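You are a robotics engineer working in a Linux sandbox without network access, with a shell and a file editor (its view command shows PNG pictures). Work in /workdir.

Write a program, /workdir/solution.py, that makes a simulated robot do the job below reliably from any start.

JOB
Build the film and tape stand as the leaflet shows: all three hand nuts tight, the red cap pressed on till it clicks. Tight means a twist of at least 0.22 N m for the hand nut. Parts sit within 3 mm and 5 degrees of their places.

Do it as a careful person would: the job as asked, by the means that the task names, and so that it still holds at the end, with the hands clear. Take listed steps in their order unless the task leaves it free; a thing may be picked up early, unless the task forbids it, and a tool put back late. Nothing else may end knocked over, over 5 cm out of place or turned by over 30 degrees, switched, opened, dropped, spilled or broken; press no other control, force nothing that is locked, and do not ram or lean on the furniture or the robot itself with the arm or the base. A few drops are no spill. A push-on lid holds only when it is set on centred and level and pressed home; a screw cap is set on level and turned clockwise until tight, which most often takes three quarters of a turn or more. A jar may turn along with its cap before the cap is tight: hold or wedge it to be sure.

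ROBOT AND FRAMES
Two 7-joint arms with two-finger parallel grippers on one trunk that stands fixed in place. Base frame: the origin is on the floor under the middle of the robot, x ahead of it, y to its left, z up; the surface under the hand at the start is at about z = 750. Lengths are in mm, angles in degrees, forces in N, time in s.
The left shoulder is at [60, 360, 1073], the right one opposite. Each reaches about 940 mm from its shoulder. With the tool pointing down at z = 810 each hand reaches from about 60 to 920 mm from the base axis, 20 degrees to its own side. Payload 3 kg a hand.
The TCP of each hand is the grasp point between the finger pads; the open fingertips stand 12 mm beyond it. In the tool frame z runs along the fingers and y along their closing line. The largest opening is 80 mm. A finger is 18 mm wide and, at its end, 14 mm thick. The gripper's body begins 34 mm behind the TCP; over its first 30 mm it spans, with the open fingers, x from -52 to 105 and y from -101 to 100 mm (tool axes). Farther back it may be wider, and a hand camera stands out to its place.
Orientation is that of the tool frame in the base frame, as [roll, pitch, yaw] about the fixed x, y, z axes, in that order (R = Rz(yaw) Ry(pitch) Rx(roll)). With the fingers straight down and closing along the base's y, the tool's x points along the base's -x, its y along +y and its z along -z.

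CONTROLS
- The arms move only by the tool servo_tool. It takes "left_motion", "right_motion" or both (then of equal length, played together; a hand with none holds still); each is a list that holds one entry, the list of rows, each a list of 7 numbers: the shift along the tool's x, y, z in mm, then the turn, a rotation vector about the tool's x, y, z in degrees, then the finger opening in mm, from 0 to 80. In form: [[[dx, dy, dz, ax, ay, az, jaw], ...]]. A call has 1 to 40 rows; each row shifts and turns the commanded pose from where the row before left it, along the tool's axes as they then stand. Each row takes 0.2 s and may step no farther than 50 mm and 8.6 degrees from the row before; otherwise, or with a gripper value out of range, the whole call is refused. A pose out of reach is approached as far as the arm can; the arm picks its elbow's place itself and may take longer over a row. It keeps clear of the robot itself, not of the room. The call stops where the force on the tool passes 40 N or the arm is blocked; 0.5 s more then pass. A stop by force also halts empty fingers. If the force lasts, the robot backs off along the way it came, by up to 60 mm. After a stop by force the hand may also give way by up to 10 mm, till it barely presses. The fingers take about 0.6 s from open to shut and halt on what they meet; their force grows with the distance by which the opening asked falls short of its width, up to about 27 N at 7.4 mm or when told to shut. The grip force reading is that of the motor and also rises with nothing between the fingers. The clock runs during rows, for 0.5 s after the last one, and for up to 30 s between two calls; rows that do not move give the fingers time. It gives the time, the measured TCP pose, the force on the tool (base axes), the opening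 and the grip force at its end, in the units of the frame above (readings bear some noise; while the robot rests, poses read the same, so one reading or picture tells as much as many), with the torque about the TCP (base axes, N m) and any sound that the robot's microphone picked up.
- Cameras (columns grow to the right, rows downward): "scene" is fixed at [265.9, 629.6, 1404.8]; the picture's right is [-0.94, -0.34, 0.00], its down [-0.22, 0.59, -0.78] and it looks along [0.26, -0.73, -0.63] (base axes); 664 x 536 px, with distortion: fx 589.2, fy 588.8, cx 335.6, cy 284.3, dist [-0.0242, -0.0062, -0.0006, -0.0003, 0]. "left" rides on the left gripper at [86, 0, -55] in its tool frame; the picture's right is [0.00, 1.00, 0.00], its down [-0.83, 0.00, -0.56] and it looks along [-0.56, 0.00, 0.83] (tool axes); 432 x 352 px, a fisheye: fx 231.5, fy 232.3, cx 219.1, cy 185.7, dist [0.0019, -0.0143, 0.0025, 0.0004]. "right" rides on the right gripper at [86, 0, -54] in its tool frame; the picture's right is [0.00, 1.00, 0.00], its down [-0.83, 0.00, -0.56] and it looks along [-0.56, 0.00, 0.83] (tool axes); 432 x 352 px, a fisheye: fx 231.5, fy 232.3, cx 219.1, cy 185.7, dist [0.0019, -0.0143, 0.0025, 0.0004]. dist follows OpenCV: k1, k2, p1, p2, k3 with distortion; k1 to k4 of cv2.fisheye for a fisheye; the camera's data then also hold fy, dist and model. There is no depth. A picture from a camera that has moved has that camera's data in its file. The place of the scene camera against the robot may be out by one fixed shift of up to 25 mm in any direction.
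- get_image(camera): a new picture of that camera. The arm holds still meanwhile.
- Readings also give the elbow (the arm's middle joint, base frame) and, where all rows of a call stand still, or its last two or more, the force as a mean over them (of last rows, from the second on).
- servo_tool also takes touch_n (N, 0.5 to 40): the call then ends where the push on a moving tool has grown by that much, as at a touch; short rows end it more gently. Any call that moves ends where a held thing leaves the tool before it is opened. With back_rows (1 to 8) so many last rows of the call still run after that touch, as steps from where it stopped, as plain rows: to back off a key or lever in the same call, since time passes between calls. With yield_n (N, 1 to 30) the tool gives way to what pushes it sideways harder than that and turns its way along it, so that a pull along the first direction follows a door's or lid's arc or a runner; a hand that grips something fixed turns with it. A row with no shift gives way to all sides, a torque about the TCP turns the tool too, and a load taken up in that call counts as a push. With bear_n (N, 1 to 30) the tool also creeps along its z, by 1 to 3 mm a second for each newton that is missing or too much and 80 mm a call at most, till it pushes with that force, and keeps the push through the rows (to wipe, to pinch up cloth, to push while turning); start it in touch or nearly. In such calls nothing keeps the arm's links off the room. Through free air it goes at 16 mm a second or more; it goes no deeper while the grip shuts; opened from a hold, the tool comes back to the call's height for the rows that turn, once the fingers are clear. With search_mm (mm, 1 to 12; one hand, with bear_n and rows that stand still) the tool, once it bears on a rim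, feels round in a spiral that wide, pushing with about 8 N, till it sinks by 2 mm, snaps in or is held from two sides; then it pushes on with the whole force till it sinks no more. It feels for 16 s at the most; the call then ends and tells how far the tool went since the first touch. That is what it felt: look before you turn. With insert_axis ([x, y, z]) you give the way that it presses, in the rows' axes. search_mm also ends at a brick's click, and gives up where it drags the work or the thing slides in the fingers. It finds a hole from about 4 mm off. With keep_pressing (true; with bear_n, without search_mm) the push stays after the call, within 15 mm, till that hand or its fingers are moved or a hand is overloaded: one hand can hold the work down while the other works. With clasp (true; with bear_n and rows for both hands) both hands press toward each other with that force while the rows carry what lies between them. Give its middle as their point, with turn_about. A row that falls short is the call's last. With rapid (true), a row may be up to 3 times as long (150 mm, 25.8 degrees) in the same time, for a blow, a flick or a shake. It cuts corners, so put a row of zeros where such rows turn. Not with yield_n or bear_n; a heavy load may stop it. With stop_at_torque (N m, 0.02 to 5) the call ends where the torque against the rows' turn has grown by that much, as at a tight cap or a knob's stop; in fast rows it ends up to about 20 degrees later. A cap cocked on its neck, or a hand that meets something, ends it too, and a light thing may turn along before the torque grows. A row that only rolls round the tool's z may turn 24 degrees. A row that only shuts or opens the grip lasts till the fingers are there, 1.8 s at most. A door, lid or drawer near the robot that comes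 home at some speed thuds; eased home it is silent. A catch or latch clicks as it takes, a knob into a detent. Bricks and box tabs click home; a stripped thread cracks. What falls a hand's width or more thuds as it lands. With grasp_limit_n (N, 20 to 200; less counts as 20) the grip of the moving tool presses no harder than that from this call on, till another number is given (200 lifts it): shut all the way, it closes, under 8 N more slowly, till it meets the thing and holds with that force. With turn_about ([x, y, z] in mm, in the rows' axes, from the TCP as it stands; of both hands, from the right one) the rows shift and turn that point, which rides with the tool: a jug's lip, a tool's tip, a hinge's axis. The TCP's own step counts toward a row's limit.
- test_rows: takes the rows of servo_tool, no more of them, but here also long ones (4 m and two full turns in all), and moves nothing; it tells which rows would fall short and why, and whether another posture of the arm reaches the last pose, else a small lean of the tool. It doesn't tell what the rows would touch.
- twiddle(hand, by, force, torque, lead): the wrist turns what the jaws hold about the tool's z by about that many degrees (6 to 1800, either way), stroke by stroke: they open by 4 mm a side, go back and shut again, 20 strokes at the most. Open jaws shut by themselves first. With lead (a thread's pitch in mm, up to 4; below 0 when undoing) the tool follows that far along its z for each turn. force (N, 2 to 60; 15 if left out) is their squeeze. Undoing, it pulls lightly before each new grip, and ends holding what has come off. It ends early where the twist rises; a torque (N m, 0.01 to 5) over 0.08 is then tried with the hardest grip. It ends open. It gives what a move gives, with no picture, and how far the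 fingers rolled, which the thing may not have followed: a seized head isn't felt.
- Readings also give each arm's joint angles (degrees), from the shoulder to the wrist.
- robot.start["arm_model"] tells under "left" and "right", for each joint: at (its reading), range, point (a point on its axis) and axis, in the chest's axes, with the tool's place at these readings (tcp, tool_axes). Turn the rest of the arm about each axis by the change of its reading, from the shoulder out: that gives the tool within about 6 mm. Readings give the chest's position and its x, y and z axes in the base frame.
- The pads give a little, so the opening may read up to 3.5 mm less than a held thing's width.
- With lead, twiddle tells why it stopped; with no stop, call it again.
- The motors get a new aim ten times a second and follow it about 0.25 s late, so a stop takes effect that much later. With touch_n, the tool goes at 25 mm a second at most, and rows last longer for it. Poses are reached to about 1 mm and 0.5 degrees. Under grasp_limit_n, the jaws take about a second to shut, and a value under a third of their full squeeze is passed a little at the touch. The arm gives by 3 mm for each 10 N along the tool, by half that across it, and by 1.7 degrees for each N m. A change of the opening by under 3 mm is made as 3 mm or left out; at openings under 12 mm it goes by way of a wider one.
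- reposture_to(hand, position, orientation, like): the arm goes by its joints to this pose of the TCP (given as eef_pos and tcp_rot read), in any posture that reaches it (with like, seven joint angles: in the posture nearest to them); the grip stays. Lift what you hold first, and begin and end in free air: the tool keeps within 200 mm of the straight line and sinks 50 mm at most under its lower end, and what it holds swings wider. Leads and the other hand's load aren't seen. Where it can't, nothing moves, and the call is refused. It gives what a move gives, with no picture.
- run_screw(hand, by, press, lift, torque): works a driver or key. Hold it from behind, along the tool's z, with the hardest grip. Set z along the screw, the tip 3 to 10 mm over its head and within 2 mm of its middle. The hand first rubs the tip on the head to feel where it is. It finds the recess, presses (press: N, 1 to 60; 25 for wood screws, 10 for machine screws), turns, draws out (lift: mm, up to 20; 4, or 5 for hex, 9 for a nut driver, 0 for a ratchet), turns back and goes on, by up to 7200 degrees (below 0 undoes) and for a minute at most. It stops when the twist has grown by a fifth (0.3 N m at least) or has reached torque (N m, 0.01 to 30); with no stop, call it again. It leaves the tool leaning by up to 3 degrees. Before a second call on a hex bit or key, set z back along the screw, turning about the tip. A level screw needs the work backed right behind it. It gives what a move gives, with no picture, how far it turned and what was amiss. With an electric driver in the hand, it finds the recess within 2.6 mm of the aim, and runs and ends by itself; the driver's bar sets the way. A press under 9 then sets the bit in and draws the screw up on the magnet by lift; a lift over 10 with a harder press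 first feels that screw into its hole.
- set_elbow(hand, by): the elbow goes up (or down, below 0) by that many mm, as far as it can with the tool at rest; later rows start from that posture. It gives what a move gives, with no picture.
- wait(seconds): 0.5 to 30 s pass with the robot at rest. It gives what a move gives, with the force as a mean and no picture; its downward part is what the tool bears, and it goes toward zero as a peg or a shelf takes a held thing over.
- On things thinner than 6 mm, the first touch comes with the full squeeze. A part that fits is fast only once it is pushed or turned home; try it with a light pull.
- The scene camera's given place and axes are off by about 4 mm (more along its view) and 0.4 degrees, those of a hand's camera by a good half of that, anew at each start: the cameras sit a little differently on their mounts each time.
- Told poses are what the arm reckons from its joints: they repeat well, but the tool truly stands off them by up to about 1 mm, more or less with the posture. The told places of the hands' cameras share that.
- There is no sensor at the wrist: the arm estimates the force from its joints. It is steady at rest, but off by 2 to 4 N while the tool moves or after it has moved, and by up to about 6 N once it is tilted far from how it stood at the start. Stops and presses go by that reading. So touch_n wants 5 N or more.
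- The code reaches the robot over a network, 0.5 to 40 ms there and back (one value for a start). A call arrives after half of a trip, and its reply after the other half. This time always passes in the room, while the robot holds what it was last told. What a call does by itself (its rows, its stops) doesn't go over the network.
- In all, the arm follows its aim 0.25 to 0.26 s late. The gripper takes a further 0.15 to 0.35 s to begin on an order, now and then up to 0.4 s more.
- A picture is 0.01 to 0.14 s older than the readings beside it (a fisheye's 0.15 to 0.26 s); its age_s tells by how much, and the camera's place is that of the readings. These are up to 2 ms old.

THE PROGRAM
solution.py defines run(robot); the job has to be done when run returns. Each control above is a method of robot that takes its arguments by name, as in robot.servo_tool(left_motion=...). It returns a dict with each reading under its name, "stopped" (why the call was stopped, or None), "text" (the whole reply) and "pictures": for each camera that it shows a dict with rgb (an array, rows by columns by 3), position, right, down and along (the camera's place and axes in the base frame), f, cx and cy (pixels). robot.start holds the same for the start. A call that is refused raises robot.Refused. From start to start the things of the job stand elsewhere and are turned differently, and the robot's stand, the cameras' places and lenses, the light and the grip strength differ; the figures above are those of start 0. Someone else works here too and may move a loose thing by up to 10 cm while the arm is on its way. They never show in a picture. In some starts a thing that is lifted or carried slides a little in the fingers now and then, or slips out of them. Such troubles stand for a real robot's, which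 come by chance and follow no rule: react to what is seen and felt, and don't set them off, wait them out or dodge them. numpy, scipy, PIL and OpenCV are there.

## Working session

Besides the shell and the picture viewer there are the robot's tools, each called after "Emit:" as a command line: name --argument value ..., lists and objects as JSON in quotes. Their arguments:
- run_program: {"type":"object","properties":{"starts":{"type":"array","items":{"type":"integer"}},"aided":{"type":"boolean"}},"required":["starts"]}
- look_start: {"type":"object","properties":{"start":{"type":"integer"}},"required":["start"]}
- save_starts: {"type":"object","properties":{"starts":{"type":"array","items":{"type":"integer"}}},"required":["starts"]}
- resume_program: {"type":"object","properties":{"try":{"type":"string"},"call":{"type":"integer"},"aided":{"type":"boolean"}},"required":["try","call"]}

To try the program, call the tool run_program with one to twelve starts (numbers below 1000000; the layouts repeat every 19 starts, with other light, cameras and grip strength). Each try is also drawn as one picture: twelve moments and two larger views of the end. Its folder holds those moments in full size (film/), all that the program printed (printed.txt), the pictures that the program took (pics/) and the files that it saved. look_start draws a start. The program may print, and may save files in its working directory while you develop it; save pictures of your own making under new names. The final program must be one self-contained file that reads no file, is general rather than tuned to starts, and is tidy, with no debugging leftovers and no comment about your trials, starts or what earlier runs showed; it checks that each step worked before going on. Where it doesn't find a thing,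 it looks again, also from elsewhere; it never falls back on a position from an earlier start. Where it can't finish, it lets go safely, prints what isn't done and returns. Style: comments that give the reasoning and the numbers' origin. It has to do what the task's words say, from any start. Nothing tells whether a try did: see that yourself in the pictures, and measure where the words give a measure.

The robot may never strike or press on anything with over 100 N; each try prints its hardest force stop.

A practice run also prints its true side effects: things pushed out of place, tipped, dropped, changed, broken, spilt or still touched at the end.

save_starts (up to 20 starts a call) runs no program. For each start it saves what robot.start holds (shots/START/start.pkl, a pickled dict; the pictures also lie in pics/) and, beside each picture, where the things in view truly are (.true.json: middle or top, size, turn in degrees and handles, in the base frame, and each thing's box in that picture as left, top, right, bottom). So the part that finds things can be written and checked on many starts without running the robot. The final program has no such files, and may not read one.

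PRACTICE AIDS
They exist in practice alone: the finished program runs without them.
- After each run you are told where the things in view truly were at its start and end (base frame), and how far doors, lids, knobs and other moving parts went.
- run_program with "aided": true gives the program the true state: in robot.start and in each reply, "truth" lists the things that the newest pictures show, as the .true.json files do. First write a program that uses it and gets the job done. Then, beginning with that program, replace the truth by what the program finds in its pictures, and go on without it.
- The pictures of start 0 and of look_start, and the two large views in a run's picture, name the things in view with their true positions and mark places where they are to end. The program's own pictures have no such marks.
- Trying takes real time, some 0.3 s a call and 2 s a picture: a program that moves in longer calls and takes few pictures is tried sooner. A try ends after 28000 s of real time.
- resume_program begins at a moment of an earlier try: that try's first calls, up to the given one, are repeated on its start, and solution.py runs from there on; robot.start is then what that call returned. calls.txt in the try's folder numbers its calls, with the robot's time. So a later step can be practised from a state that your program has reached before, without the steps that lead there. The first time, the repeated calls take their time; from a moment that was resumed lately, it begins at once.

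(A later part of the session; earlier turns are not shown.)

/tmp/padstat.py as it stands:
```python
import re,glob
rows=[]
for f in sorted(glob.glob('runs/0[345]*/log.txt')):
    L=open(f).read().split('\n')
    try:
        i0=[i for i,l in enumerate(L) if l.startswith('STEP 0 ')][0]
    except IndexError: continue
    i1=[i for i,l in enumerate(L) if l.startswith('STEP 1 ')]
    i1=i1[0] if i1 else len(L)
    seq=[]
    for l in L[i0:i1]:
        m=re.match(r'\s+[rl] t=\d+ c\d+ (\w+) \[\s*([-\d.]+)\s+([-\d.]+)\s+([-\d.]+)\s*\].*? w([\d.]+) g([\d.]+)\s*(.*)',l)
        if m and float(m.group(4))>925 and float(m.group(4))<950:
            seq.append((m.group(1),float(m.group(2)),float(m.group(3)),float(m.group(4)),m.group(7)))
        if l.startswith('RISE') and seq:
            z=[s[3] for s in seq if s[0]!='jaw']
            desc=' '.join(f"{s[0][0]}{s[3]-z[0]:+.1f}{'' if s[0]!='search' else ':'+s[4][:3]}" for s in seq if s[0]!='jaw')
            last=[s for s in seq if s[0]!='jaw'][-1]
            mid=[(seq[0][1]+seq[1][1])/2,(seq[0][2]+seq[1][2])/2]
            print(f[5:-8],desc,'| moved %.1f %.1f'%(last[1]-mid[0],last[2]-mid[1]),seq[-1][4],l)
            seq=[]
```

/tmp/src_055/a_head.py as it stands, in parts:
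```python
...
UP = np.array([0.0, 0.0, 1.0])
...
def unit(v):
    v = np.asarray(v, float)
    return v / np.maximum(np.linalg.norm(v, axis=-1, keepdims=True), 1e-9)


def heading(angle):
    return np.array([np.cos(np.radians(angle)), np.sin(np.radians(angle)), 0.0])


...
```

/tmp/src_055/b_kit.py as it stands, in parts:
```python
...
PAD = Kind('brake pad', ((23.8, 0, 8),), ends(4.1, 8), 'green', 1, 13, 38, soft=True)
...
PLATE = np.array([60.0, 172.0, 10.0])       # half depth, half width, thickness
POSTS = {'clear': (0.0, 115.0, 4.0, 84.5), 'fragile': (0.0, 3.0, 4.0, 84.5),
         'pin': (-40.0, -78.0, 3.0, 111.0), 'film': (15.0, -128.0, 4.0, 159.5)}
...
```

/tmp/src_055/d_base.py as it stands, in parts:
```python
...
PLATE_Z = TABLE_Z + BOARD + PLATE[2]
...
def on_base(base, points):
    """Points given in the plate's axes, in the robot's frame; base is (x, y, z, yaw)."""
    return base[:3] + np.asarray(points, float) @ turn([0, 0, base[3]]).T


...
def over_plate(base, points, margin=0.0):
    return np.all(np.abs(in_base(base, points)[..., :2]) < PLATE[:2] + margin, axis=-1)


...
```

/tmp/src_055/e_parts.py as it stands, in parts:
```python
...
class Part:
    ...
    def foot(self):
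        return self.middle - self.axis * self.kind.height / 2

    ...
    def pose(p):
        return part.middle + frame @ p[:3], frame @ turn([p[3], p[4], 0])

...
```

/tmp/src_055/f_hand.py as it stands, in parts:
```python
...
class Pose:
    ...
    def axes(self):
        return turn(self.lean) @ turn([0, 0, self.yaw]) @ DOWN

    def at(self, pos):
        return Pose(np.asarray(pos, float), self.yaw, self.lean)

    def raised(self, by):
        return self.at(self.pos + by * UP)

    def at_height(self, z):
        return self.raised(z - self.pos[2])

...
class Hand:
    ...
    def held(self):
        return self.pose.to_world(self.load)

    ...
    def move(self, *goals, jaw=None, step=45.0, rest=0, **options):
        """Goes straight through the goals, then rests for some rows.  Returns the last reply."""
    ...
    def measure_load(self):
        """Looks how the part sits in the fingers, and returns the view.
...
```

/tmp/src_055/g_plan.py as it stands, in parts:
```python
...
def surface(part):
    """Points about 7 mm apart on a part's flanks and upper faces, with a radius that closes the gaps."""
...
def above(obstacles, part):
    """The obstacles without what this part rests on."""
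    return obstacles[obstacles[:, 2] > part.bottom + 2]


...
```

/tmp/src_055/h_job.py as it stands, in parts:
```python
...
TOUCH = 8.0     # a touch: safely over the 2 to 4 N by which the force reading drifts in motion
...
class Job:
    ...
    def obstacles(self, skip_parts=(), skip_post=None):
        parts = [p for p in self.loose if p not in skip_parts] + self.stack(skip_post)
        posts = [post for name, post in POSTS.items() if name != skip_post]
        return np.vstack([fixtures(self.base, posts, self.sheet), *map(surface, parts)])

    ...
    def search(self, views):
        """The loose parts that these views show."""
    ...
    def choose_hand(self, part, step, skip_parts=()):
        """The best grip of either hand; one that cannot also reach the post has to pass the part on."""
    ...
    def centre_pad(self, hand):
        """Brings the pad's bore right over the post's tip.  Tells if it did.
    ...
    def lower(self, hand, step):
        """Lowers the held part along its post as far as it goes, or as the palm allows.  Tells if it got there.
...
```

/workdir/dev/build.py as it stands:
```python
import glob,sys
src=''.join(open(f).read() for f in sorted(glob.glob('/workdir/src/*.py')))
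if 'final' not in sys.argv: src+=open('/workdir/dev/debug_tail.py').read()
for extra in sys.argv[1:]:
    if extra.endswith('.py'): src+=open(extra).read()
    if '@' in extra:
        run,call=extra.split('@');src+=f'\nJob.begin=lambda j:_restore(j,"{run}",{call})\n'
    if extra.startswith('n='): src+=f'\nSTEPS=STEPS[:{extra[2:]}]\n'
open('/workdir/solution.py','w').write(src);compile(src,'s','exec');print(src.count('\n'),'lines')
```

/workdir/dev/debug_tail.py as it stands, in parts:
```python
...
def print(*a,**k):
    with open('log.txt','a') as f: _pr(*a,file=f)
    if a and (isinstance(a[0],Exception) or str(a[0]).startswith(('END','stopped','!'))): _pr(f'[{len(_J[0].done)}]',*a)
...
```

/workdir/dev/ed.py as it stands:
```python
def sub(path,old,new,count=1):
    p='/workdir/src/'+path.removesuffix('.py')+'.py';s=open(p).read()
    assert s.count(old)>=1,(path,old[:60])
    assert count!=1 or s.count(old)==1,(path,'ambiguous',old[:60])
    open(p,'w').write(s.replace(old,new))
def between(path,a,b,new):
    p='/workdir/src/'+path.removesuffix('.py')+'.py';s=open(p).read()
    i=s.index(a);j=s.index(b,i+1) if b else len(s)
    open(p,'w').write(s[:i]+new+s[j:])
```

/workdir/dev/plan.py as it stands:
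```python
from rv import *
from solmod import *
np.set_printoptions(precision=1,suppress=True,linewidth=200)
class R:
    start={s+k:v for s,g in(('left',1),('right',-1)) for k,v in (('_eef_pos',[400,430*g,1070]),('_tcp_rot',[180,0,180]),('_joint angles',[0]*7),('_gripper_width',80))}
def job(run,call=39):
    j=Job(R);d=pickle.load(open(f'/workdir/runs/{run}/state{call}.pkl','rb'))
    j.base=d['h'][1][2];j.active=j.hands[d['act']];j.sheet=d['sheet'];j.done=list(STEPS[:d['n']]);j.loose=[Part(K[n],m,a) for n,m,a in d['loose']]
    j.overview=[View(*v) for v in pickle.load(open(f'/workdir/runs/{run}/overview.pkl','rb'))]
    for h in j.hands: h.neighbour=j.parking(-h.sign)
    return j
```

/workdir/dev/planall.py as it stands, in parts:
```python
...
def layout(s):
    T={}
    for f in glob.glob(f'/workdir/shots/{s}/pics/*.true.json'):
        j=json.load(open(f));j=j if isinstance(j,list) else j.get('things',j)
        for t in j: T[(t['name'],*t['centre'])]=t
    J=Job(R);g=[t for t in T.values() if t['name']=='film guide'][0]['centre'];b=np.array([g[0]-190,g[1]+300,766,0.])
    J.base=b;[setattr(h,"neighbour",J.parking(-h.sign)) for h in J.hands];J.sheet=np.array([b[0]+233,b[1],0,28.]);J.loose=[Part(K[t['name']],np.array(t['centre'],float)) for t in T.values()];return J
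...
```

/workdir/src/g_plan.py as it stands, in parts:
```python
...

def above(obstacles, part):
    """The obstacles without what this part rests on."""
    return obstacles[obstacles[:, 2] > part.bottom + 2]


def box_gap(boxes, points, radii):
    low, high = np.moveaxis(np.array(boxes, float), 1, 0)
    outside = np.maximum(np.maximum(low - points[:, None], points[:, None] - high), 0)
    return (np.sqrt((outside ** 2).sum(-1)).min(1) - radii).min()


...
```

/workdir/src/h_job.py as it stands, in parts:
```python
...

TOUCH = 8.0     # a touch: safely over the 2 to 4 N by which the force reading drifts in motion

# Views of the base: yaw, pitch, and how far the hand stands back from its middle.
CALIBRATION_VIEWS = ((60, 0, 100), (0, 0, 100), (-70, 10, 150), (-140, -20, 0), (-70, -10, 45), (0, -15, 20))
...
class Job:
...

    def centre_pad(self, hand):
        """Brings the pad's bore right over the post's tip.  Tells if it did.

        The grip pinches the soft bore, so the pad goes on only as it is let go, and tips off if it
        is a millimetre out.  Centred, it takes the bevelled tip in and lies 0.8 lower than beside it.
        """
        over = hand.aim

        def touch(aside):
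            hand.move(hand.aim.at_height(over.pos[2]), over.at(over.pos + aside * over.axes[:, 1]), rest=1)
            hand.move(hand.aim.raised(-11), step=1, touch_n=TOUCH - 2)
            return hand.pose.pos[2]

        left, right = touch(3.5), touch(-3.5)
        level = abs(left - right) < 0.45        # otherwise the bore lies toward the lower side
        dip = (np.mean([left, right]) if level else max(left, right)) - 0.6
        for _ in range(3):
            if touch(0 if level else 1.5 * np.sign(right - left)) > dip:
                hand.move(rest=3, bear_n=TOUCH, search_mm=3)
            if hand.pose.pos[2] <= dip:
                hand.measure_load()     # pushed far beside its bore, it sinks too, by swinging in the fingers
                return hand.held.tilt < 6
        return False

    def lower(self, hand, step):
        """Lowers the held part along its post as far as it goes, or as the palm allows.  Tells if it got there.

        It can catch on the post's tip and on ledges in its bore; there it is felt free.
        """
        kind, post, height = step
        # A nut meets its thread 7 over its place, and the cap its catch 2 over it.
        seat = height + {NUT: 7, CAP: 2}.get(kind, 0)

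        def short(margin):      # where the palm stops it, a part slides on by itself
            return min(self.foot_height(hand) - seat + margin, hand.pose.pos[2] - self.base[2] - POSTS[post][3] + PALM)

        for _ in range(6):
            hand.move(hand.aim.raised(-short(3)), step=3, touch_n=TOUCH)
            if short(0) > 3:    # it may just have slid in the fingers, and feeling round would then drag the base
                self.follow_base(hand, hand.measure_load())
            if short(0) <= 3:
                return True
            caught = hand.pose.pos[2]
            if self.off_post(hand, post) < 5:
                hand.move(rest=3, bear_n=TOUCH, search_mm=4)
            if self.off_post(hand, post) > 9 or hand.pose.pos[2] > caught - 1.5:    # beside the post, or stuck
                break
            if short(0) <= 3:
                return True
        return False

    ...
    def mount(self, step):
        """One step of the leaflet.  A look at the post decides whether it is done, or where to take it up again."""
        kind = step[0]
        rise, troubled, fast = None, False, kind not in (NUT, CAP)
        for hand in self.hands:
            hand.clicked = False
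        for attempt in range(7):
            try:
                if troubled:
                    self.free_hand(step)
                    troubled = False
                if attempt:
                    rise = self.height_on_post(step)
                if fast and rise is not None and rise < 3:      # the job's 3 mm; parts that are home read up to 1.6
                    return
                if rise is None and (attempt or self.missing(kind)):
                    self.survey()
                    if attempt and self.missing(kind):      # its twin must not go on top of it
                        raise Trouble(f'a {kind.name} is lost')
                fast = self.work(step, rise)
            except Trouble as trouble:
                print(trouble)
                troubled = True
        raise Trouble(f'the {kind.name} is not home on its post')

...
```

```bash
cd /workdir && cat > dev/planpad.py <<'EOF'
# pad tipped off the film post: rests on the plate, its edge or the board; estimate is noisy
from planall import *
rng=np.random.default_rng(int(sys.argv[1]));N=int(sys.argv[2])
bad=0
for k in range(N):
    J=layout(int(rng.integers(19)));J.loose.remove(next(p for p in J.loose if p.kind is PAD));J.active=J.hands[1]
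    obs=np.vstack([surface(p) for p in J.loose])
    while True:
        r=rng.uniform(29,95);q=np.array([15,-128,0])+r*heading(rng.uniform(0,360))
        m=on_base(J.base,q)
        if min(np.hypot(q[0]-x,q[1]-y) for x,y,_,_ in POSTS.values())>28 and np.linalg.norm(obs[:,:2]-m[:2],axis=1).min()>25: break
    out_=np.maximum(abs(q[:2])-PLATE[:2],0)*np.sign(q[:2]);d=np.linalg.norm(out_)
    if d==0: axis=UP.copy();z=770
    elif d>23: axis=UP.copy();z=760
    else:
        t=np.arcsin(10/(23.8+d));axis=np.array([*(out_/d*np.sin(t)),np.cos(t)]);z=766-d*np.tan(t)+4/np.cos(t)
    true=Part(PAD,np.array([m[0],m[1],z]),axis)
    e=rng.uniform(0,1.1) if 0<d<=23 else 1
    est=Part(PAD,true.middle+[*rng.normal(0,.5,2),rng.uniform(-3,0) if 0<d<=23 else rng.normal(0,.7)],unit(UP+e*(axis-UP)+[*rng.normal(0,.03,2),0]))
    J.loose.append(est);t0=time.time()
    c=J.choose_hand(est,None)
    if c is None:
        bad+=1;print('NONE',(q[:2]).round(),f'r{r:.0f} d{d:.0f} t{true.tilt:.0f}/{est.tilt:.0f}',flush=True);continue
    # how deep the open fingertips would go into the plate; how much of the rim lies between the pads
    tips=c.pose.pos+np.array([(x,y,12) for x in np.linspace(-9,9,7) for y in np.r_[-48.5:-34:3.5,34.5:49:3.5,-22,22]])@c.pose.axes.T
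    deep=max([766-p[2] for p in tips if over_plate(J.base,p)],default=-9)
    top=(true.middle+4*true.axis-c.pose.pos)@c.pose.axes
    if deep>2 or top[2]>10 or 'v' in sys.argv: print('    ',q[:2].round(),f'r{r:.0f} d{d:.0f} t{true.tilt:.0f}/{est.tilt:.0f} cost{c.cost:.0f} lean{np.linalg.norm(c.pose.lean):.0f} deep{deep:.1f} cover{12-top[2]:.1f}',flush=True)
print('none',bad,'of',N)
EOF
time dev/py -u dev/planpad.py 1 80
```

```text
NONE [  16. -159.] r31 d0 t0/1
NONE [ -46. -180.] r80 d8 t18/18
     [ 47. -61.] r75 d0 t0/4 cost57 lean16 deep2.7 cover5.5
NONE [ 13. -83.] r45 d0 t0/1
NONE [ -55. -108.] r73 d0 t0/4
NONE [ 25. -93.] r36 d0 t0/1
NONE [ -50. -173.] r79 d1 t23/21
NONE [  14. -176.] r48 d4 t21/6
NONE [ -26. -138.] r42 d0 t0/1
NONE [ -15. -102.] r39 d0 t0/2
NONE [  64. -121.] r50 d4 t21/19
NONE [ -14. -103.] r38 d0 t0/4
NONE [ -21. -120.] r36 d0 t0/2
NONE [  65. -109.] r53 d5 t21/14
NONE [  5. -82.] r47 d0 t0/2
NONE [ -13. -157.] r41 d0 t0/2
NONE [-11. -94.] r42 d0 t0/3
NONE [  64. -146.] r53 d4 t21/19
NONE [ -66. -111.] r83 d6 t20/6
NONE [ -21. -141.] r38 d0 t0/2
NONE [  7. -36.] r93 d0 t0/3
NONE [  4. -47.] r82 d0 t0/1
NONE [  0. -91.] r40 d0 t0/3
NONE [  30. -156.] r32 d0 t0/3
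NONE [ -66. -129.] r81 d6 t20/3
NONE [  33. -158.] r35 d0 t0/2
NONE [ -24. -111.] r43 d0 t0/3
NONE [  85. -136.] r71 d25 t0/1
NONE [ 20. -74.] r54 d0 t0/3
NONE [  60. -102.] r52 d0 t25/21
NONE [ -53. -129.] r68 d0 t0/4
NONE [  22. -100.] r29 d0 t0/2
NONE [ -21. -134.] r37 d0 t0/1
NONE [ -18. -114.] r36 d0 t0/2
NONE [   6. -175.] r48 d3 t22/4
none 34 of 80
real	0m34.602s
user	0m34.210s
sys	0m0.051s
```

```bash
cd /workdir && cat > /tmp/e1.py <<'EOF'
from ed import *
between('h_job',"    def centre_pad(self, hand):","    def lower(self, hand, step):",'''    def centre_pad(self, hand):
        """Brings the pad's bore right over the post's tip.  Tells if it did.

        The grip pinches the soft bore, so the pad goes on only as it is let go, and tips off if it
        is a millimetre out.  Centred, it takes the bevelled tip in and lies 0.8 lower than beside it.
        """
        over, aside = hand.aim, hand.aim.axes[:, 1]

        def touch(spot):
            hand.move(hand.aim.at_height(over.pos[2]), over.at(spot).at_height(over.pos[2]), rest=1)
            hand.move(hand.aim.raised(-11), step=1, touch_n=TOUCH - 2)
            return hand.pose.pos[2]

        left, right = touch(over.pos + 3.5 * aside), touch(over.pos - 3.5 * aside)
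        level = abs(left - right) < 0.45        # otherwise the bore lies toward the lower side
        dip = (np.mean([left, right]) if level else max(left, right)) - 0.6
        spot = over.pos + (0 if level else 1.5 * np.sign(right - left)) * aside
        for _ in range(4):
            if touch(spot) <= dip:
                hand.measure_load()     # pushed far beside its bore, it sinks too, by swinging in the fingers
                return hand.held.tilt < 6
            # Feeling round also dents the pad a little, so only a plain touch confirms what it finds.
            hand.move(rest=3, bear_n=TOUCH, search_mm=3)
            spot = hand.pose.pos if hand.pose.pos[2] <= dip else spot
        return False

''')
sub('h_job','''        for attempt in range(7):
            try:
                if troubled:''','''        for attempt in range(ATTEMPTS + 1):
            try:
                if troubled:''')
sub('h_job','''                    return
                if rise is None and (attempt''','''                    return
                if attempt == ATTEMPTS:
                    break
                if rise is None and (attempt''')
sub('h_job','''drifts in motion
''','''drifts in motion
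ATTEMPTS = 7    # at one step of the leaflet
''')
EOF
dev/py /tmp/e1.py && python3 dev/build.py n=1
```

```text
2114 lines
```

Emit:
run_program --starts '[135,140,87,105,120,130,131,132,136,123]' --aided true

```text
start 135: the program ran to its end; ended at 153 s after 84 calls; force stops 0; side effects: none; picture: runs/056_start135/film.png
truly, at the start (base frame, mm): tape hub middle [584.0, 320.0, 782.0], turned 12.0 degrees; clear tape roll middle [768.0, 378.0, 780.0], turned -90.0 degrees; cover disc middle [522.0, -226.0, 763.0], turned -3.0 degrees; tape hub middle [569.0, 456.0, 781.0], turned 26.0 degrees; red tape roll middle [768.0, 246.0, 780.0], turned -90.0 degrees; cover disc middle [613.0, -359.0, 765.0], turned -90.0 degrees; brake pad middle [851.0, -372.0, 759.0], turned 91.0 degrees; film seat middle [733.0, -295.0, 766.0], turned -90.0 degrees; black film roll middle [739.0, -398.0, 806.0], turned 172.0 degrees; film cone middle [723.0, -208.0, 772.0], turned -90.0 degrees; brass spacer middle [769.0, -137.0, 763.0], turned 44.0 degrees; film guide middle [813.0, -290.0, 806.0], turned -90.0 degrees; pin cap middle [791.0, -87.0, 764.0], turned -161.0 degrees; hand nut middle [802.0, 37.0, 764.0], turned -159.0 degrees; hand nut middle [765.0, -39.0, 764.0], turned -134.0 degrees; hand nut middle [797.0, 120.0, 764.0], turned 15.0 degrees
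truly, at the end (base frame, mm): tape hub middle [584.0, 320.0, 782.0], turned 12.0 degrees; clear tape roll middle [768.0, 378.0, 780.0], turned -90.0 degrees; cover disc middle [522.0, -226.0, 763.0], turned -3.0 degrees; tape hub middle [569.0, 456.0, 781.0], turned 26.0 degrees; red tape roll middle [768.0, 246.0, 780.0], turned -90.0 degrees; cover disc middle [613.0, -359.0, 765.0], turned -90.0 degrees; brake pad middle [637.0, -118.0, 770.0], turned 70.0 degrees; film seat middle [733.0, -295.0, 766.0], turned -90.0 degrees; black film roll middle [739.0, -398.0, 806.0], turned 172.0 degrees; film cone middle [723.0, -208.0, 772.0], turned -90.0 degrees; brass spacer middle [769.0, -137.0, 763.0], turned 44.0 degrees; film guide middle [813.0, -290.0, 806.0], turned -90.0 degrees; pin cap middle [791.0, -87.0, 764.0], turned -161.0 degrees; hand nut middle [802.0, 37.0, 764.0], turned -159.0 degrees; hand nut middle [765.0, -39.0, 764.0], turned -134.0 degrees; hand nut middle [797.0, 120.0, 764.0], turned 15.0 degrees
[1] END t 152.6 calls 84 pics 28 cpu 10 elbow [278.  41.]

start 140: the program ran to its end; ended at 443 s after 227 calls; force stops 0; side effects: none; picture: runs/056_start140/film.png
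truly, at the start (base frame, mm): tape hub middle [594.0, 304.0, 782.0], turned -25.0 degrees; clear tape roll middle [739.0, 399.0, 780.0], turned 88.0 degrees; cover disc middle [516.0, -234.0, 763.0], turned -162.0 degrees; tape hub middle [586.0, 439.0, 782.0], turned -115.0 degrees; red tape roll middle [768.0, 246.0, 780.0], turned -90.0 degrees; cover disc middle [611.0, -384.0, 765.0], turned 71.0 degrees; brake pad middle [901.0, -259.0, 754.0], turned 94.0 degrees; film seat middle [844.0, -372.0, 766.0], turned 32.0 degrees; black film roll middle [725.0, -384.0, 806.0], turned 105.0 degrees; film cone middle [723.0, -208.0, 772.0], turned -90.0 degrees; brass spacer middle [760.0, -34.0, 763.0], turned -162.0 degrees; film guide middle [813.0, -290.0, 806.0], turned -90.0 degrees; pin cap middle [776.0, -105.0, 764.0], turned -127.0 degrees; hand nut middle [820.0, 61.0, 764.0], turned -26.0 degrees; hand nut middle [779.0, 139.0, 764.0], turned -90.0 degrees; hand nut middle [715.0, 2.0, 764.0], turned 87.0 degrees
truly, at the end (base frame, mm): tape hub middle [594.0, 304.0, 782.0], turned -25.0 degrees; clear tape roll middle [739.0, 399.0, 780.0], turned 88.0 degrees; cover disc middle [516.0, -234.0, 763.0], turned -162.0 degrees; tape hub middle [586.0, 439.0, 782.0], turned -115.0 degrees; red tape roll middle [768.0, 246.0, 780.0], turned -90.0 degrees; cover disc middle [611.0, -384.0, 765.0], turned 71.0 degrees; brake pad middle [637.0, -118.0, 770.0], turned 68.0 degrees; film seat middle [844.0, -372.0, 766.0], turned 32.0 degrees; black film roll middle [725.0, -384.0, 806.0], turned 105.0 degrees; film cone middle [723.0, -208.0, 772.0], turned -90.0 degrees; brass spacer middle [760.0, -34.0, 763.0], turned -162.0 degrees; film guide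 middle [426.0, -269.0, 800.0], turned -93.0 degrees; pin cap middle [776.0, -105.0, 764.0], turned -127.0 degrees; hand nut middle [820.0, 61.0, 764.0], turned -26.0 degrees; hand nut middle [779.0, 139.0, 764.0], turned -89.0 degrees; hand nut middle [715.0, 2.0, 764.0], turned 87.0 degrees
[0] ! STOP c 82 stopped in row 9 (right hand): the held thing left the tool; the commanded pose is now the measured one
[0] the right hand was stopped in row 9 (right hand): the held thing left the tool; the commanded pose is now the measured one
[0] ! STOP c 143 stopped in row 4 (right hand): the held thing left the tool; the commanded pose is now the measured one
[0] the right hand was stopped in row 4 (right hand): the held thing left the tool; the commanded pose is now the measured one
[1] END t 442.7 calls 227 pics 83 cpu 50 elbow [303.  59.]

start 87: the program ran to its end; ended at 112 s after 65 calls; force stops 0; side effects: none; picture: runs/056_start87/film.png
truly, at the start (base frame, mm): tape hub middle [419.0, 212.0, 780.0], turned 16.0 degrees; clear tape roll middle [733.0, 349.0, 780.0], turned -123.0 degrees; cover disc middle [513.0, -285.0, 765.0], turned -90.0 degrees; tape hub middle [439.0, 343.0, 782.0], turned -73.0 degrees; red tape roll middle [668.0, 196.0, 780.0], turned -90.0 degrees; cover disc middle [513.0, -409.0, 765.0], turned -90.0 degrees; brake pad middle [800.0, -341.0, 754.0], turned -134.0 degrees; film seat middle [626.0, -361.0, 766.0], turned 178.0 degrees; black film roll middle [736.0, -482.0, 804.0], turned 49.0 degrees; film cone middle [634.0, -198.0, 772.0], turned 38.0 degrees; brass spacer middle [614.0, 16.0, 763.0], turned 70.0 degrees; film guide middle [713.0, -340.0, 806.0], turned -90.0 degrees; pin cap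 middle [691.0, 2.0, 764.0], turned -74.0 degrees; hand nut middle [692.0, -102.0, 764.0], turned 147.0 degrees; hand nut middle [705.0, 80.0, 764.0], turned -124.0 degrees; hand nut middle [623.0, 91.0, 764.0], turned 135.0 degrees
truly, at the end (base frame, mm): tape hub middle [419.0, 212.0, 780.0], turned 16.0 degrees; clear tape roll middle [733.0, 349.0, 780.0], turned -123.0 degrees; cover disc middle [513.0, -285.0, 765.0], turned -90.0 degrees; tape hub middle [439.0, 343.0, 782.0], turned -73.0 degrees; red tape roll middle [668.0, 196.0, 780.0], turned -90.0 degrees; cover disc middle [513.0, -409.0, 765.0], turned -90.0 degrees; brake pad middle [537.0, -168.0, 770.0], turned -131.0 degrees; film seat middle [626.0, -361.0, 766.0], turned 178.0 degrees; black film roll middle [736.0, -482.0, 804.0], turned 48.0 degrees; film cone middle [634.0, -198.0, 772.0], turned 38.0 degrees; brass spacer middle [614.0, 16.0, 763.0], turned 70.0 degrees; film guide middle [713.0, -340.0, 806.0], turned -90.0 degrees; pin cap middle [691.0, 2.0, 764.0], turned -74.0 degrees; hand nut middle [692.0, -102.0, 764.0], turned 147.0 degrees; hand nut middle [705.0, 80.0, 764.0], turned -124.0 degrees; hand nut middle [623.0, 91.0, 764.0], turned 135.0 degrees
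[1] END t 112.0 calls 65 pics 24 cpu 8 elbow [365.  46.]

start 105: the program ran to its end; ended at 144 s after 80 calls; force stops 0; side effects: none; picture: runs/056_start105/film.png
truly, at the start (base frame, mm): tape hub middle [477.0, 210.0, 782.0], turned -89.0 degrees; clear tape roll middle [706.0, 355.0, 780.0], turned -149.0 degrees; cover disc middle [513.0, -285.0, 765.0], turned -90.0 degrees; tape hub middle [529.0, 355.0, 782.0], turned -19.0 degrees; red tape roll middle [646.0, 205.0, 780.0], turned -89.0 degrees; cover disc middle [514.0, -447.0, 765.0], turned 108.0 degrees; brake pad middle [763.0, -410.0, 758.0], turned -83.0 degrees; film seat middle [633.0, -345.0, 766.0], turned -90.0 degrees; black film roll middle [658.0, -432.0, 806.0], turned -90.0 degrees; film cone middle [623.0, -258.0, 772.0], turned -90.0 degrees; brass spacer middle [669.0, 117.0, 763.0], turned -147.0 degrees; film guide middle [713.0, -340.0, 806.0], turned -90.0 degrees; pin cap middle [647.0, -124.0, 764.0], turned -104.0 degrees; hand nut middle [717.0, 28.0, 764.0], turned 180.0 degrees; hand nut middle [643.0, 45.0, 764.0], turned 26.0 degrees; hand nut middle [708.0, -45.0, 764.0], turned -40.0 degrees
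truly, at the end (base frame, mm): tape hub middle [477.0, 210.0, 782.0], turned -89.0 degrees; clear tape roll middle [706.0, 355.0, 780.0], turned -149.0 degrees; cover disc middle [513.0, -285.0, 765.0], turned -90.0 degrees; tape hub middle [529.0, 355.0, 782.0], turned -19.0 degrees; red tape roll middle [646.0, 205.0, 780.0], turned -89.0 degrees; cover disc middle [514.0, -447.0, 765.0], turned 108.0 degrees; brake pad middle [537.0, -168.0, 770.0], turned -72.0 degrees; film seat middle [633.0, -345.0, 766.0], turned -90.0 degrees; black film roll middle [658.0, -432.0, 806.0], turned -90.0 degrees; film cone middle [623.0, -258.0, 772.0], turned -90.0 degrees; brass spacer middle [669.0, 117.0, 763.0], turned -147.0 degrees; film guide middle [713.0, -340.0, 806.0], turned -90.0 degrees; pin cap middle [647.0, -124.0, 764.0], turned -104.0 degrees; hand nut middle [717.0, 28.0, 764.0], turned 180.0 degrees; hand nut middle [643.0, 45.0, 764.0], turned 26.0 degrees; hand nut middle [708.0, -45.0, 764.0], turned -40.0 degrees
[1] END t 144.5 calls 80 pics 27 cpu 10 elbow [333.  44.]

start 120: the program ran to its end; ended at 115 s after 65 calls; force stops 0; side effects: none; picture: runs/056_start120/film.png
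truly, at the start (base frame, mm): tape hub middle [476.0, 307.0, 782.0], turned -26.0 degrees; clear tape roll middle [652.0, 454.0, 780.0], turned -76.0 degrees; cover disc middle [502.0, -181.0, 765.0], turned -177.0 degrees; tape hub middle [502.0, 464.0, 782.0], turned -60.0 degrees; red tape roll middle [656.0, 302.0, 780.0], turned 15.0 degrees; cover disc middle [513.0, -309.0, 765.0], turned -90.0 degrees; brake pad middle [811.0, -283.0, 754.0], turned -175.0 degrees; film seat middle [614.0, -249.0, 766.0], turned -175.0 degrees; black film roll middle [626.0, -354.0, 806.0], turned -114.0 degrees; film cone middle [623.0, -158.0, 772.0], turned -90.0 degrees; brass spacer middle [629.0, 1.0, 763.0], turned 56.0 degrees; film guide middle [713.0, -240.0, 806.0], turned -90.0 degrees; pin cap middle [621.0, 168.0, 764.0], turned -19.0 degrees; hand nut middle [690.0, 136.0, 764.0], turned 33.0 degrees; hand nut middle [672.0, 66.0, 764.0], turned 172.0 degrees; hand nut middle [717.0, -22.0, 764.0], turned 159.0 degrees
truly, at the end (base frame, mm): tape hub middle [476.0, 307.0, 782.0], turned -26.0 degrees; clear tape roll middle [652.0, 454.0, 780.0], turned -76.0 degrees; cover disc middle [502.0, -181.0, 765.0], turned -177.0 degrees; tape hub middle [502.0, 464.0, 782.0], turned -60.0 degrees; red tape roll middle [656.0, 302.0, 780.0], turned 15.0 degrees; cover disc middle [513.0, -309.0, 765.0], turned -90.0 degrees; brake pad middle [537.0, -68.0, 770.0], turned 127.0 degrees; film seat middle [614.0, -249.0, 766.0], turned -175.0 degrees; black film roll middle [626.0, -354.0, 806.0], turned -114.0 degrees; film cone middle [623.0, -158.0, 772.0], turned -90.0 degrees; brass spacer middle [629.0, 1.0, 763.0], turned 56.0 degrees; film guide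 middle [713.0, -240.0, 806.0], turned -90.0 degrees; pin cap middle [621.0, 168.0, 764.0], turned -19.0 degrees; hand nut middle [690.0, 136.0, 764.0], turned 33.0 degrees; hand nut middle [672.0, 66.0, 764.0], turned 172.0 degrees; hand nut middle [717.0, -22.0, 764.0], turned 159.0 degrees
[1] END t 115.0 calls 65 pics 24 cpu 9 elbow [266.  65.]

start 130: the program ran to its end; ended at 163 s after 83 calls; force stops 0; side effects: none; picture: runs/056_start130/film.png
truly, at the start (base frame, mm): tape hub middle [573.0, 200.0, 782.0], turned -90.0 degrees; clear tape roll middle [640.0, 330.0, 780.0], turned 94.0 degrees; cover disc middle [563.0, -285.0, 765.0], turned -90.0 degrees; tape hub middle [508.0, 336.0, 782.0], turned -163.0 degrees; red tape roll middle [783.0, 308.0, 780.0], turned -11.0 degrees; cover disc middle [563.0, -409.0, 765.0], turned -90.0 degrees; brake pad middle [883.0, -361.0, 754.0], turned 75.0 degrees; film seat middle [741.0, -281.0, 766.0], turned 68.0 degrees; black film roll middle [719.0, -445.0, 806.0], turned 124.0 degrees; film cone middle [700.0, -107.0, 772.0], turned 162.0 degrees; brass spacer middle [702.0, -12.0, 763.0], turned -142.0 degrees; film guide middle [763.0, -340.0, 806.0], turned -90.0 degrees; pin cap middle [748.0, -10.0, 764.0], turned 130.0 degrees; hand nut middle [772.0, -85.0, 764.0], turned 84.0 degrees; hand nut middle [702.0, 158.0, 764.0], turned 15.0 degrees; hand nut middle [758.0, 152.0, 764.0], turned 126.0 degrees
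truly, at the end (base frame, mm): tape hub middle [573.0, 200.0, 782.0], turned -90.0 degrees; clear tape roll middle [640.0, 330.0, 780.0], turned 94.0 degrees; cover disc middle [563.0, -285.0, 765.0], turned -90.0 degrees; tape hub middle [508.0, 336.0, 782.0], turned -163.0 degrees; red tape roll middle [783.0, 308.0, 780.0], turned -11.0 degrees; cover disc middle [563.0, -409.0, 765.0], turned -90.0 degrees; brake pad middle [587.0, -168.0, 770.0], turned 165.0 degrees; film seat middle [741.0, -281.0, 766.0], turned 68.0 degrees; black film roll middle [719.0, -445.0, 806.0], turned 124.0 degrees; film cone middle [700.0, -107.0, 772.0], turned 162.0 degrees; brass spacer middle [702.0, -12.0, 763.0], turned -142.0 degrees; film guide middle [763.0, -340.0, 806.0], turned -90.0 degrees; pin cap middle [748.0, -10.0, 764.0], turned 130.0 degrees; hand nut middle [772.0, -85.0, 764.0], turned 84.0 degrees; hand nut middle [702.0, 158.0, 764.0], turned 15.0 degrees; hand nut middle [758.0, 152.0, 764.0], turned 126.0 degrees
[1] END t 163.1 calls 83 pics 27 cpu 10 elbow [360.  43.]

start 131: the program ran to its end; ended at 127 s after 69 calls; force stops 0; side effects: none; picture: runs/056_start131/film.png
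truly, at the start (base frame, mm): tape hub middle [427.0, 93.0, 781.0], turned 177.0 degrees; clear tape roll middle [668.0, 228.0, 780.0], turned -90.0 degrees; cover disc middle [513.0, -385.0, 765.0], turned -90.0 degrees; tape hub middle [451.0, 267.0, 782.0], turned 116.0 degrees; red tape roll middle [668.0, 96.0, 780.0], turned -90.0 degrees; cover disc middle [507.0, -544.0, 765.0], turned 114.0 degrees; brake pad middle [809.0, -477.0, 754.0], turned 26.0 degrees; film seat middle [633.0, -445.0, 766.0], turned -90.0 degrees; black film roll middle [611.0, -567.0, 806.0], turned -4.0 degrees; film cone middle [623.0, -358.0, 772.0], turned -90.0 degrees; brass spacer middle [622.0, -165.0, 763.0], turned 71.0 degrees; film guide middle [713.0, -440.0, 806.0], turned -90.0 degrees; pin cap middle [724.0, -123.0, 764.0], turned -110.0 degrees; hand nut middle [708.0, -171.0, 764.0], turned -141.0 degrees; hand nut middle [662.0, -230.0, 764.0], turned -69.0 degrees; hand nut middle [671.0, -22.0, 764.0], turned 178.0 degrees
truly, at the end (base frame, mm): tape hub middle [427.0, 93.0, 781.0], turned 177.0 degrees; clear tape roll middle [668.0, 228.0, 780.0], turned -90.0 degrees; cover disc middle [513.0, -385.0, 765.0], turned -90.0 degrees; tape hub middle [451.0, 267.0, 782.0], turned 116.0 degrees; red tape roll middle [668.0, 96.0, 780.0], turned -90.0 degrees; cover disc middle [507.0, -544.0, 765.0], turned 114.0 degrees; brake pad middle [537.0, -268.0, 770.0], turned -3.0 degrees; film seat middle [633.0, -445.0, 766.0], turned -90.0 degrees; black film roll middle [611.0, -567.0, 806.0], turned -4.0 degrees; film cone middle [623.0, -358.0, 772.0], turned -90.0 degrees; brass spacer middle [622.0, -165.0, 763.0], turned 71.0 degrees; film guide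 middle [713.0, -440.0, 806.0], turned -90.0 degrees; pin cap middle [724.0, -123.0, 764.0], turned -110.0 degrees; hand nut middle [708.0, -171.0, 764.0], turned -141.0 degrees; hand nut middle [662.0, -230.0, 764.0], turned -69.0 degrees; hand nut middle [671.0, -22.0, 764.0], turned 178.0 degrees
[1] END t 127.3 calls 69 pics 24 cpu 8 elbow [397.  69.]

start 132: the program ran to its end; ended at 136 s after 75 calls; force stops 0; side effects: none; picture: runs/056_start132/film.png
truly, at the start (base frame, mm): tape hub middle [523.0, 200.0, 782.0], turned -90.0 degrees; clear tape roll middle [757.0, 349.0, 779.0], turned 103.0 degrees; cover disc middle [513.0, -285.0, 765.0], turned -90.0 degrees; tape hub middle [508.0, 384.0, 782.0], turned 104.0 degrees; red tape roll middle [668.0, 196.0, 780.0], turned -90.0 degrees; cover disc middle [513.0, -409.0, 765.0], turned -90.0 degrees; brake pad middle [824.0, -346.0, 754.0], turned 65.0 degrees; film seat middle [627.0, -271.0, 766.0], turned 61.0 degrees; black film roll middle [763.0, -434.0, 804.0], turned 145.0 degrees; film cone middle [708.0, -112.0, 772.0], turned -74.0 degrees; brass spacer middle [616.0, -44.0, 763.0], turned 150.0 degrees; film guide middle [713.0, -340.0, 806.0], turned -90.0 degrees; pin cap middle [722.0, -27.0, 764.0], turned 18.0 degrees; hand nut middle [675.0, -26.0, 764.0], turned -14.0 degrees; hand nut middle [662.0, 93.0, 764.0], turned -97.0 degrees; hand nut middle [637.0, -183.0, 764.0], turned -143.0 degrees
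truly, at the end (base frame, mm): tape hub middle [523.0, 200.0, 782.0], turned -90.0 degrees; clear tape roll middle [757.0, 349.0, 779.0], turned 103.0 degrees; cover disc middle [513.0, -285.0, 765.0], turned -90.0 degrees; tape hub middle [508.0, 384.0, 782.0], turned 104.0 degrees; red tape roll middle [668.0, 196.0, 780.0], turned -90.0 degrees; cover disc middle [513.0, -409.0, 765.0], turned -90.0 degrees; brake pad middle [537.0, -168.0, 770.0], turned 53.0 degrees; film seat middle [627.0, -271.0, 766.0], turned 61.0 degrees; black film roll middle [308.0, -119.0, 800.0], turned 153.0 degrees; film cone middle [708.0, -112.0, 772.0], turned -74.0 degrees; brass spacer middle [616.0, -44.0, 763.0], turned 150.0 degrees; film guide middle [713.0, -340.0, 806.0], turned -90.0 degrees; pin cap middle [722.0, -27.0, 764.0], turned 18.0 degrees; hand nut middle [675.0, -26.0, 764.0], turned -14.0 degrees; hand nut middle [662.0, 93.0, 764.0], turned -97.0 degrees; hand nut middle [637.0, -183.0, 764.0], turned -143.0 degrees
[1] END t 136.1 calls 75 pics 27 cpu 11 elbow [352.  44.]

start 136: the program ran to its end; ended at 132 s after 77 calls; force stops 0; side effects: none; picture: runs/056_start136/film.png
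truly, at the start (base frame, mm): tape hub middle [573.0, 150.0, 782.0], turned -90.0 degrees; clear tape roll middle [806.0, 303.0, 779.0], turned -5.0 degrees; cover disc middle [563.0, -335.0, 765.0], turned -90.0 degrees; tape hub middle [535.0, 324.0, 782.0], turned -49.0 degrees; red tape roll middle [713.0, 162.0, 780.0], turned 159.0 degrees; cover disc middle [563.0, -459.0, 765.0], turned -90.0 degrees; brake pad middle [872.0, -444.0, 754.0], turned -107.0 degrees; film seat middle [686.0, -429.0, 766.0], turned 170.0 degrees; black film roll middle [706.0, -517.0, 806.0], turned 15.0 degrees; film cone middle [684.0, -303.0, 772.0], turned -173.0 degrees; brass spacer middle [692.0, -154.0, 763.0], turned -29.0 degrees; film guide middle [763.0, -390.0, 806.0], turned -90.0 degrees; pin cap middle [756.0, 0.0, 764.0], turned -162.0 degrees; hand nut middle [686.0, -18.0, 764.0], turned 45.0 degrees; hand nut middle [674.0, 45.0, 764.0], turned 179.0 degrees; hand nut middle [724.0, -101.0, 764.0], turned 28.0 degrees
truly, at the end (base frame, mm): tape hub middle [573.0, 150.0, 782.0], turned -90.0 degrees; clear tape roll middle [806.0, 303.0, 779.0], turned -5.0 degrees; cover disc middle [563.0, -335.0, 765.0], turned -90.0 degrees; tape hub middle [535.0, 324.0, 782.0], turned -49.0 degrees; red tape roll middle [713.0, 162.0, 780.0], turned 159.0 degrees; cover disc middle [563.0, -459.0, 765.0], turned -90.0 degrees; brake pad middle [587.0, -218.0, 770.0], turned 27.0 degrees; film seat middle [686.0, -429.0, 766.0], turned 170.0 degrees; black film roll middle [706.0, -517.0, 806.0], turned 15.0 degrees; film cone middle [684.0, -303.0, 772.0], turned -173.0 degrees; brass spacer middle [692.0, -154.0, 763.0], turned -29.0 degrees; film guide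 middle [763.0, -390.0, 806.0], turned -90.0 degrees; pin cap middle [756.0, 0.0, 764.0], turned -162.0 degrees; hand nut middle [686.0, -18.0, 764.0], turned 45.0 degrees; hand nut middle [674.0, 45.0, 764.0], turned 179.0 degrees; hand nut middle [724.0, -101.0, 764.0], turned 28.0 degrees
[1] END t 132.5 calls 77 pics 27 cpu 9 elbow [387.  44.]

start 123: the program ran to its end; ended at 184 s after 96 calls; force stops 0; side effects: none; picture: runs/056_start123/film.png
truly, at the start (base frame, mm): tape hub middle [523.0, 150.0, 782.0], turned -90.0 degrees; clear tape roll middle [723.0, 293.0, 780.0], turned 40.0 degrees; cover disc middle [513.0, -335.0, 765.0], turned -90.0 degrees; tape hub middle [489.0, 328.0, 782.0], turned 45.0 degrees; red tape roll middle [668.0, 146.0, 780.0], turned -90.0 degrees; cover disc middle [513.0, -459.0, 765.0], turned -90.0 degrees; brake pad middle [710.0, -315.0, 760.0], turned -90.0 degrees; film seat middle [813.0, -439.0, 760.0], turned -156.0 degrees; black film roll middle [652.0, -500.0, 806.0], turned 13.0 degrees; film cone middle [703.0, -93.0, 772.0], turned 159.0 degrees; brass spacer middle [703.0, -196.0, 763.0], turned -94.0 degrees; film guide middle [713.0, -390.0, 806.0], turned -90.0 degrees; pin cap middle [643.0, -85.0, 764.0], turned -103.0 degrees; hand nut middle [637.0, 34.0, 764.0], turned 61.0 degrees; hand nut middle [694.0, 7.0, 764.0], turned 71.0 degrees; hand nut middle [623.0, -230.0, 764.0], turned 19.0 degrees
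truly, at the end (base frame, mm): tape hub middle [523.0, 150.0, 782.0], turned -90.0 degrees; clear tape roll middle [723.0, 293.0, 780.0], turned 40.0 degrees; cover disc middle [513.0, -335.0, 765.0], turned -90.0 degrees; tape hub middle [489.0, 328.0, 782.0], turned 45.0 degrees; red tape roll middle [668.0, 146.0, 780.0], turned -90.0 degrees; cover disc middle [513.0, -459.0, 765.0], turned -90.0 degrees; brake pad middle [537.0, -218.0, 770.0], turned -93.0 degrees; black film roll middle [652.0, -500.0, 806.0], turned 13.0 degrees; film cone middle [703.0, -93.0, 772.0], turned 159.0 degrees; brass spacer middle [703.0, -196.0, 763.0], turned -94.0 degrees; film guide middle [713.0, -390.0, 806.0], turned -90.0 degrees; pin cap middle [643.0, -85.0, 764.0], turned -103.0 degrees; hand nut middle [637.0, 34.0, 764.0], turned 61.0 degrees; hand nut middle [694.0, 7.0, 764.0], turned 71.0 degrees; hand nut middle [623.0, -230.0, 764.0], turned 19.0 degrees; teal t-shirt middle [321.0, -686.0, 787.0], its own corners (two of the hem, then the upper outer ends) [[320.0, -766.0, 752.0], [309.0, -692.0, 751.0], [414.0, -637.0, 751.0], [238.0, -740.0, 751.0]], the middle of its top edge [334.0, -602.0, 755.0], 19% lying open
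[1] END t 184.5 calls 96 pics 33 cpu 18 elbow [387.  58.]
```

```bash
cd /workdir && sed -i 's/0\[345\]\*/056*/' /tmp/padstat.py && python3 /tmp/padstat.py | sed 's/:d f//g' | cut -c1-230; grep -h -E "touch|search" runs/056_start123/log.txt | tail -22 | cut -c1-90
```

```text
056_start105 t+0.0 t-0.1 t-0.5 s-0.5 t-0.8 | moved 0.4 0.4  RISE -0.1
056_start120 t+0.0 t+0.0 t-0.3 s-0.3 t-0.7 | moved -0.2 0.2  RISE -2.6
056_start123 t+0.0 t-0.1 t-0.2 s-0.3 t-0.7 | moved -0.5 0.4  RISE -3.4
056_start130 t+0.0 t+0.1 t+0.1 s-1.0: t-0.3 s-1.1 t-1.0 | moved -1.2 0.1 thud RISE -0.3
056_start131 t+0.0 t+0.2 t+0.1 s-0.4 t+0.2 s-0.5 t-0.6 | moved -0.8 -1.2  RISE -0.9
056_start132 t+0.0 t-0.1 t-0.8 | moved -0.1 0.7  RISE -0.5
056_start135 t+0.0 t+0.1 t-0.5 s-0.6 t-0.9 | moved 1.2 -0.2 thud RISE 0.4
056_start136 t+0.0 t+0.2 t-0.7 | moved -0.1 -0.4  RISE 0.8
056_start140 t+0.0 t+0.4 t-0.4 s-0.5 t-0.8 | moved 0.0 -0.2 thud RISE -1.6
056_start87 t+0.0 t+0.2 t+0.1 s-0.6 t-0.9 | moved -0.8 0.2 thud RISE -1.8
    r t=77 c46 touch [ 709.5 -316.1  770.6] y48 F[-1.1  2.1  1.9] w69.1 g0.1 ose now lies 
    r t=99 c54 touch [313.3 -90.  774.4] y48 F[-1.   1.8  2.5] w36.7 g16.9 ose now lies on
    l t=136 c72 touch [308.  -97.1 762.5] y-234 F[ 1.9 -0.8  2.8] w69.1 g0.0  
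    l t=150 c80 touch [ 536.4 -221.9  938.4] y-223 F[0.9 2.1 3. ] w37.7 g18.4 ose now lies
    l t=154 c82 touch [ 540.4 -216.6  938.3] y-223 F[0.1 1.6 3.5] w37.7 g17.4 ose now lies
    l t=157 c84 touch [ 538.8 -218.2  938.2] y-223 F[0.2 2.7 3.2] w37.7 g18.4 ose now lies
    l t=164 c85 search [ 537.  -218.5  938.1] y-223 F[2.5 0.9 4.2] w37.0 g20.7 d from two 
    l t=167 c87 touch [ 537.9 -218.8  937.7] y-223 F[1.6 2.3 4.2] w37.0 g20.4 ose now lies
```

```bash
cd /workdir && grep -n "above(" src/*.py && cat > /tmp/e2.py <<'EOF'
from ed import *
sub('g_plan','''def above(obstacles, part):
    """The obstacles without what this part rests on."""
    return obstacles[obstacles[:, 2] > part.bottom + 2]
''','''def above(obstacles, part):
    """The obstacles without what this part rests on.

    Near a part that leans on the plate's edge, that is the plate: it lies under the plane of the foot.
    """
    offsets, low = obstacles[:, :3] - part.foot, obstacles[:, 2] < PLATE_Z + 2
    leaning = part.tilt < 35 and np.any(low & (np.linalg.norm(offsets[:, :2], axis=1) < part.kind.tiers[0][0] - 3))
    beneath = leaning & low & (np.linalg.norm(offsets, axis=1) < 60)
    return obstacles[(obstacles[:, 2] > part.bottom + 2) & ~beneath]
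''')
EOF
grep -n "PLATE_Z" src/a_head.py src/d_base.py | head -3; sed -n 1,20p src/d_base.py
```

```text
src/g_plan.py:43:def above(obstacles, part):
src/g_plan.py:223:    return best_pose(hand, options, Hold.across(part.kind), above(obstacles, part))
src/g_plan.py:304:    obstacles = np.vstack([above(obstacles, part), surface(part) - [0, 0, 0, 4]])
src/g_plan.py:316:    options, obstacles = [], above(obstacles, part)
src/d_base.py:5:PLATE_Z = TABLE_Z + BOARD + PLATE[2]
src/d_base.py:30:        pixels = view.project(np.dstack([xs, ys, np.full(xs.shape, PLATE_Z)]))
src/d_base.py:41:            best, pose = value, np.array([xs[0, 0] + cell * row, ys[0, 0] + cell * column, PLATE_Z, yaw])
# ---------------------------------------------------------------------------------------------
# The base, and the hand cameras' calibration on it
# ---------------------------------------------------------------------------------------------

PLATE_Z = TABLE_Z + BOARD + PLATE[2]
# The job's text: a hand camera sits about 2 mm (more along its view) and 0.25 degrees off.
MOUNT_SPREAD = (2.0, 2.0, 3.0, 0.3, 0.3, 0.3)


def on_base(base, points):
    """Points given in the plate's axes, in the robot's frame; base is (x, y, z, yaw)."""
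    return base[:3] + np.asarray(points, float) @ turn([0, 0, base[3]]).T


def in_base(base, points):
    return (points - base[:3]) @ turn([0, 0, base[3]])


def over_plate(base, points, margin=0.0):
    return np.all(np.abs(in_base(base, points)[..., :2]) < PLATE[:2] + margin, axis=-1)
```

```bash
cd /workdir && cat runs/0{47,49,50,52,55}_*/printed.txt | grep -v -E "END t|STOP c|^\s*$" | sed 's/^\[[0-9]*\] //; s/row [0-9]*/row N/; s/left\|right/X/g' | cut -c1-110 | sort | uniq -c | sort -rn | head -30; grep -h "grip v" runs/0{47,49,50,52,55}_*/log.txt | grep -E "brake pad|seat|nut|spacer|cap" | python3 -c "
import sys,re
for l in sys.stdin:
    m=re.search(r'ax=\[\s*([-\d.]+)\s+([-\d.]+)\s*\]',l)
    if m and (float(m[1])**2+float(m[2])**2)**.5>6: print(l.strip()[:150])
" | head -30
```

```text
     25 the X hand was stopped in row N (X hand): the held thing X the tool; the commanded pose is now the measured on
      7 the X hand does not reach its goal
      6 no hand gets at the brass spacer
      6 a black film roll is lost
      5 no hand gets at the brake pad
      3 the tape hub has slipped out of the fingers
      3 the cover disc has slipped out of the fingers
      3 the brass spacer has slipped out of the fingers
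      3 the black film roll did not come up
      2 the brake pad does not go on its post
      2 stopped, as the brake pad is not home on its post; not done:
      1 the red tape roll has slipped out of the fingers
      1 the jaws missed the brake pad
      1 the hand nut is no longer where it was
      1 the film seat did not come up
      1 the film guide has slipped out of the fingers
      1 the clear tape roll has slipped out of the fingers
      1 the X hand was stopped in row N (X hand): the arm was blocked; the commanded pose is now the measured one
      1 stopped, as the brass spacer is not home on its post; not done:
      1 stopped, as the black film roll is not home on its post; not done:
grip v34 right film seat m=[ 817.6 -413.6  764.3] ax=[ 7.3 -0.5] r=0.95 tcp=[ 818.7 -413.7  772.7] yaw=9 lean=[0.5 7.3] w36 spare=11
grip v35 right film seat m=[ 816.5 -412.4  763.5] ax=[ 7.4 -0.5] r=1.00 tcp=[ 817.6 -412.5  771.9] yaw=9 lean=[0.5 7.4] w36 spare=12
grip v20 right brake pad m=[ 851.6 -374.1  758.5] ax=[13.3  0.2] r=0.98 tcp=[ 854.1 -374.   769. ] yaw=171 lean=[-2.5 -0.4] w38 spare=4
grip v19 right brake pad m=[ 709.1 -316.3  759.3] ax=[-2.5 -6.9] r=1.19 tcp=[ 708.7 -317.4  768.2] yaw=69 lean=[ 6.9 -2.5] w38 spare=155
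grip v34 right film seat m=[ 818.7 -412.1  764.4] ax=[ 7.4 -0.9] r=0.99 tcp=[ 819.8 -412.2  772.8] yaw=9 lean=[0.9 7.4] w36 spare=10
grip v20 right brake pad m=[ 850.1 -371.6  758.2] ax=[13.7  0.1] r=0.97 tcp=[ 852.7 -371.6  768.7] yaw=171 lean=[-2.4  0. ] w38 spare=5
grip v162 right brake pad m=[ 628.1 -165.7  765.5] ax=[ -4.7 -11.7] r=1.16 tcp=[ 627.3 -167.7  775.4] yaw=-42 lean=[17.2  1.3] w38 spare=207
```

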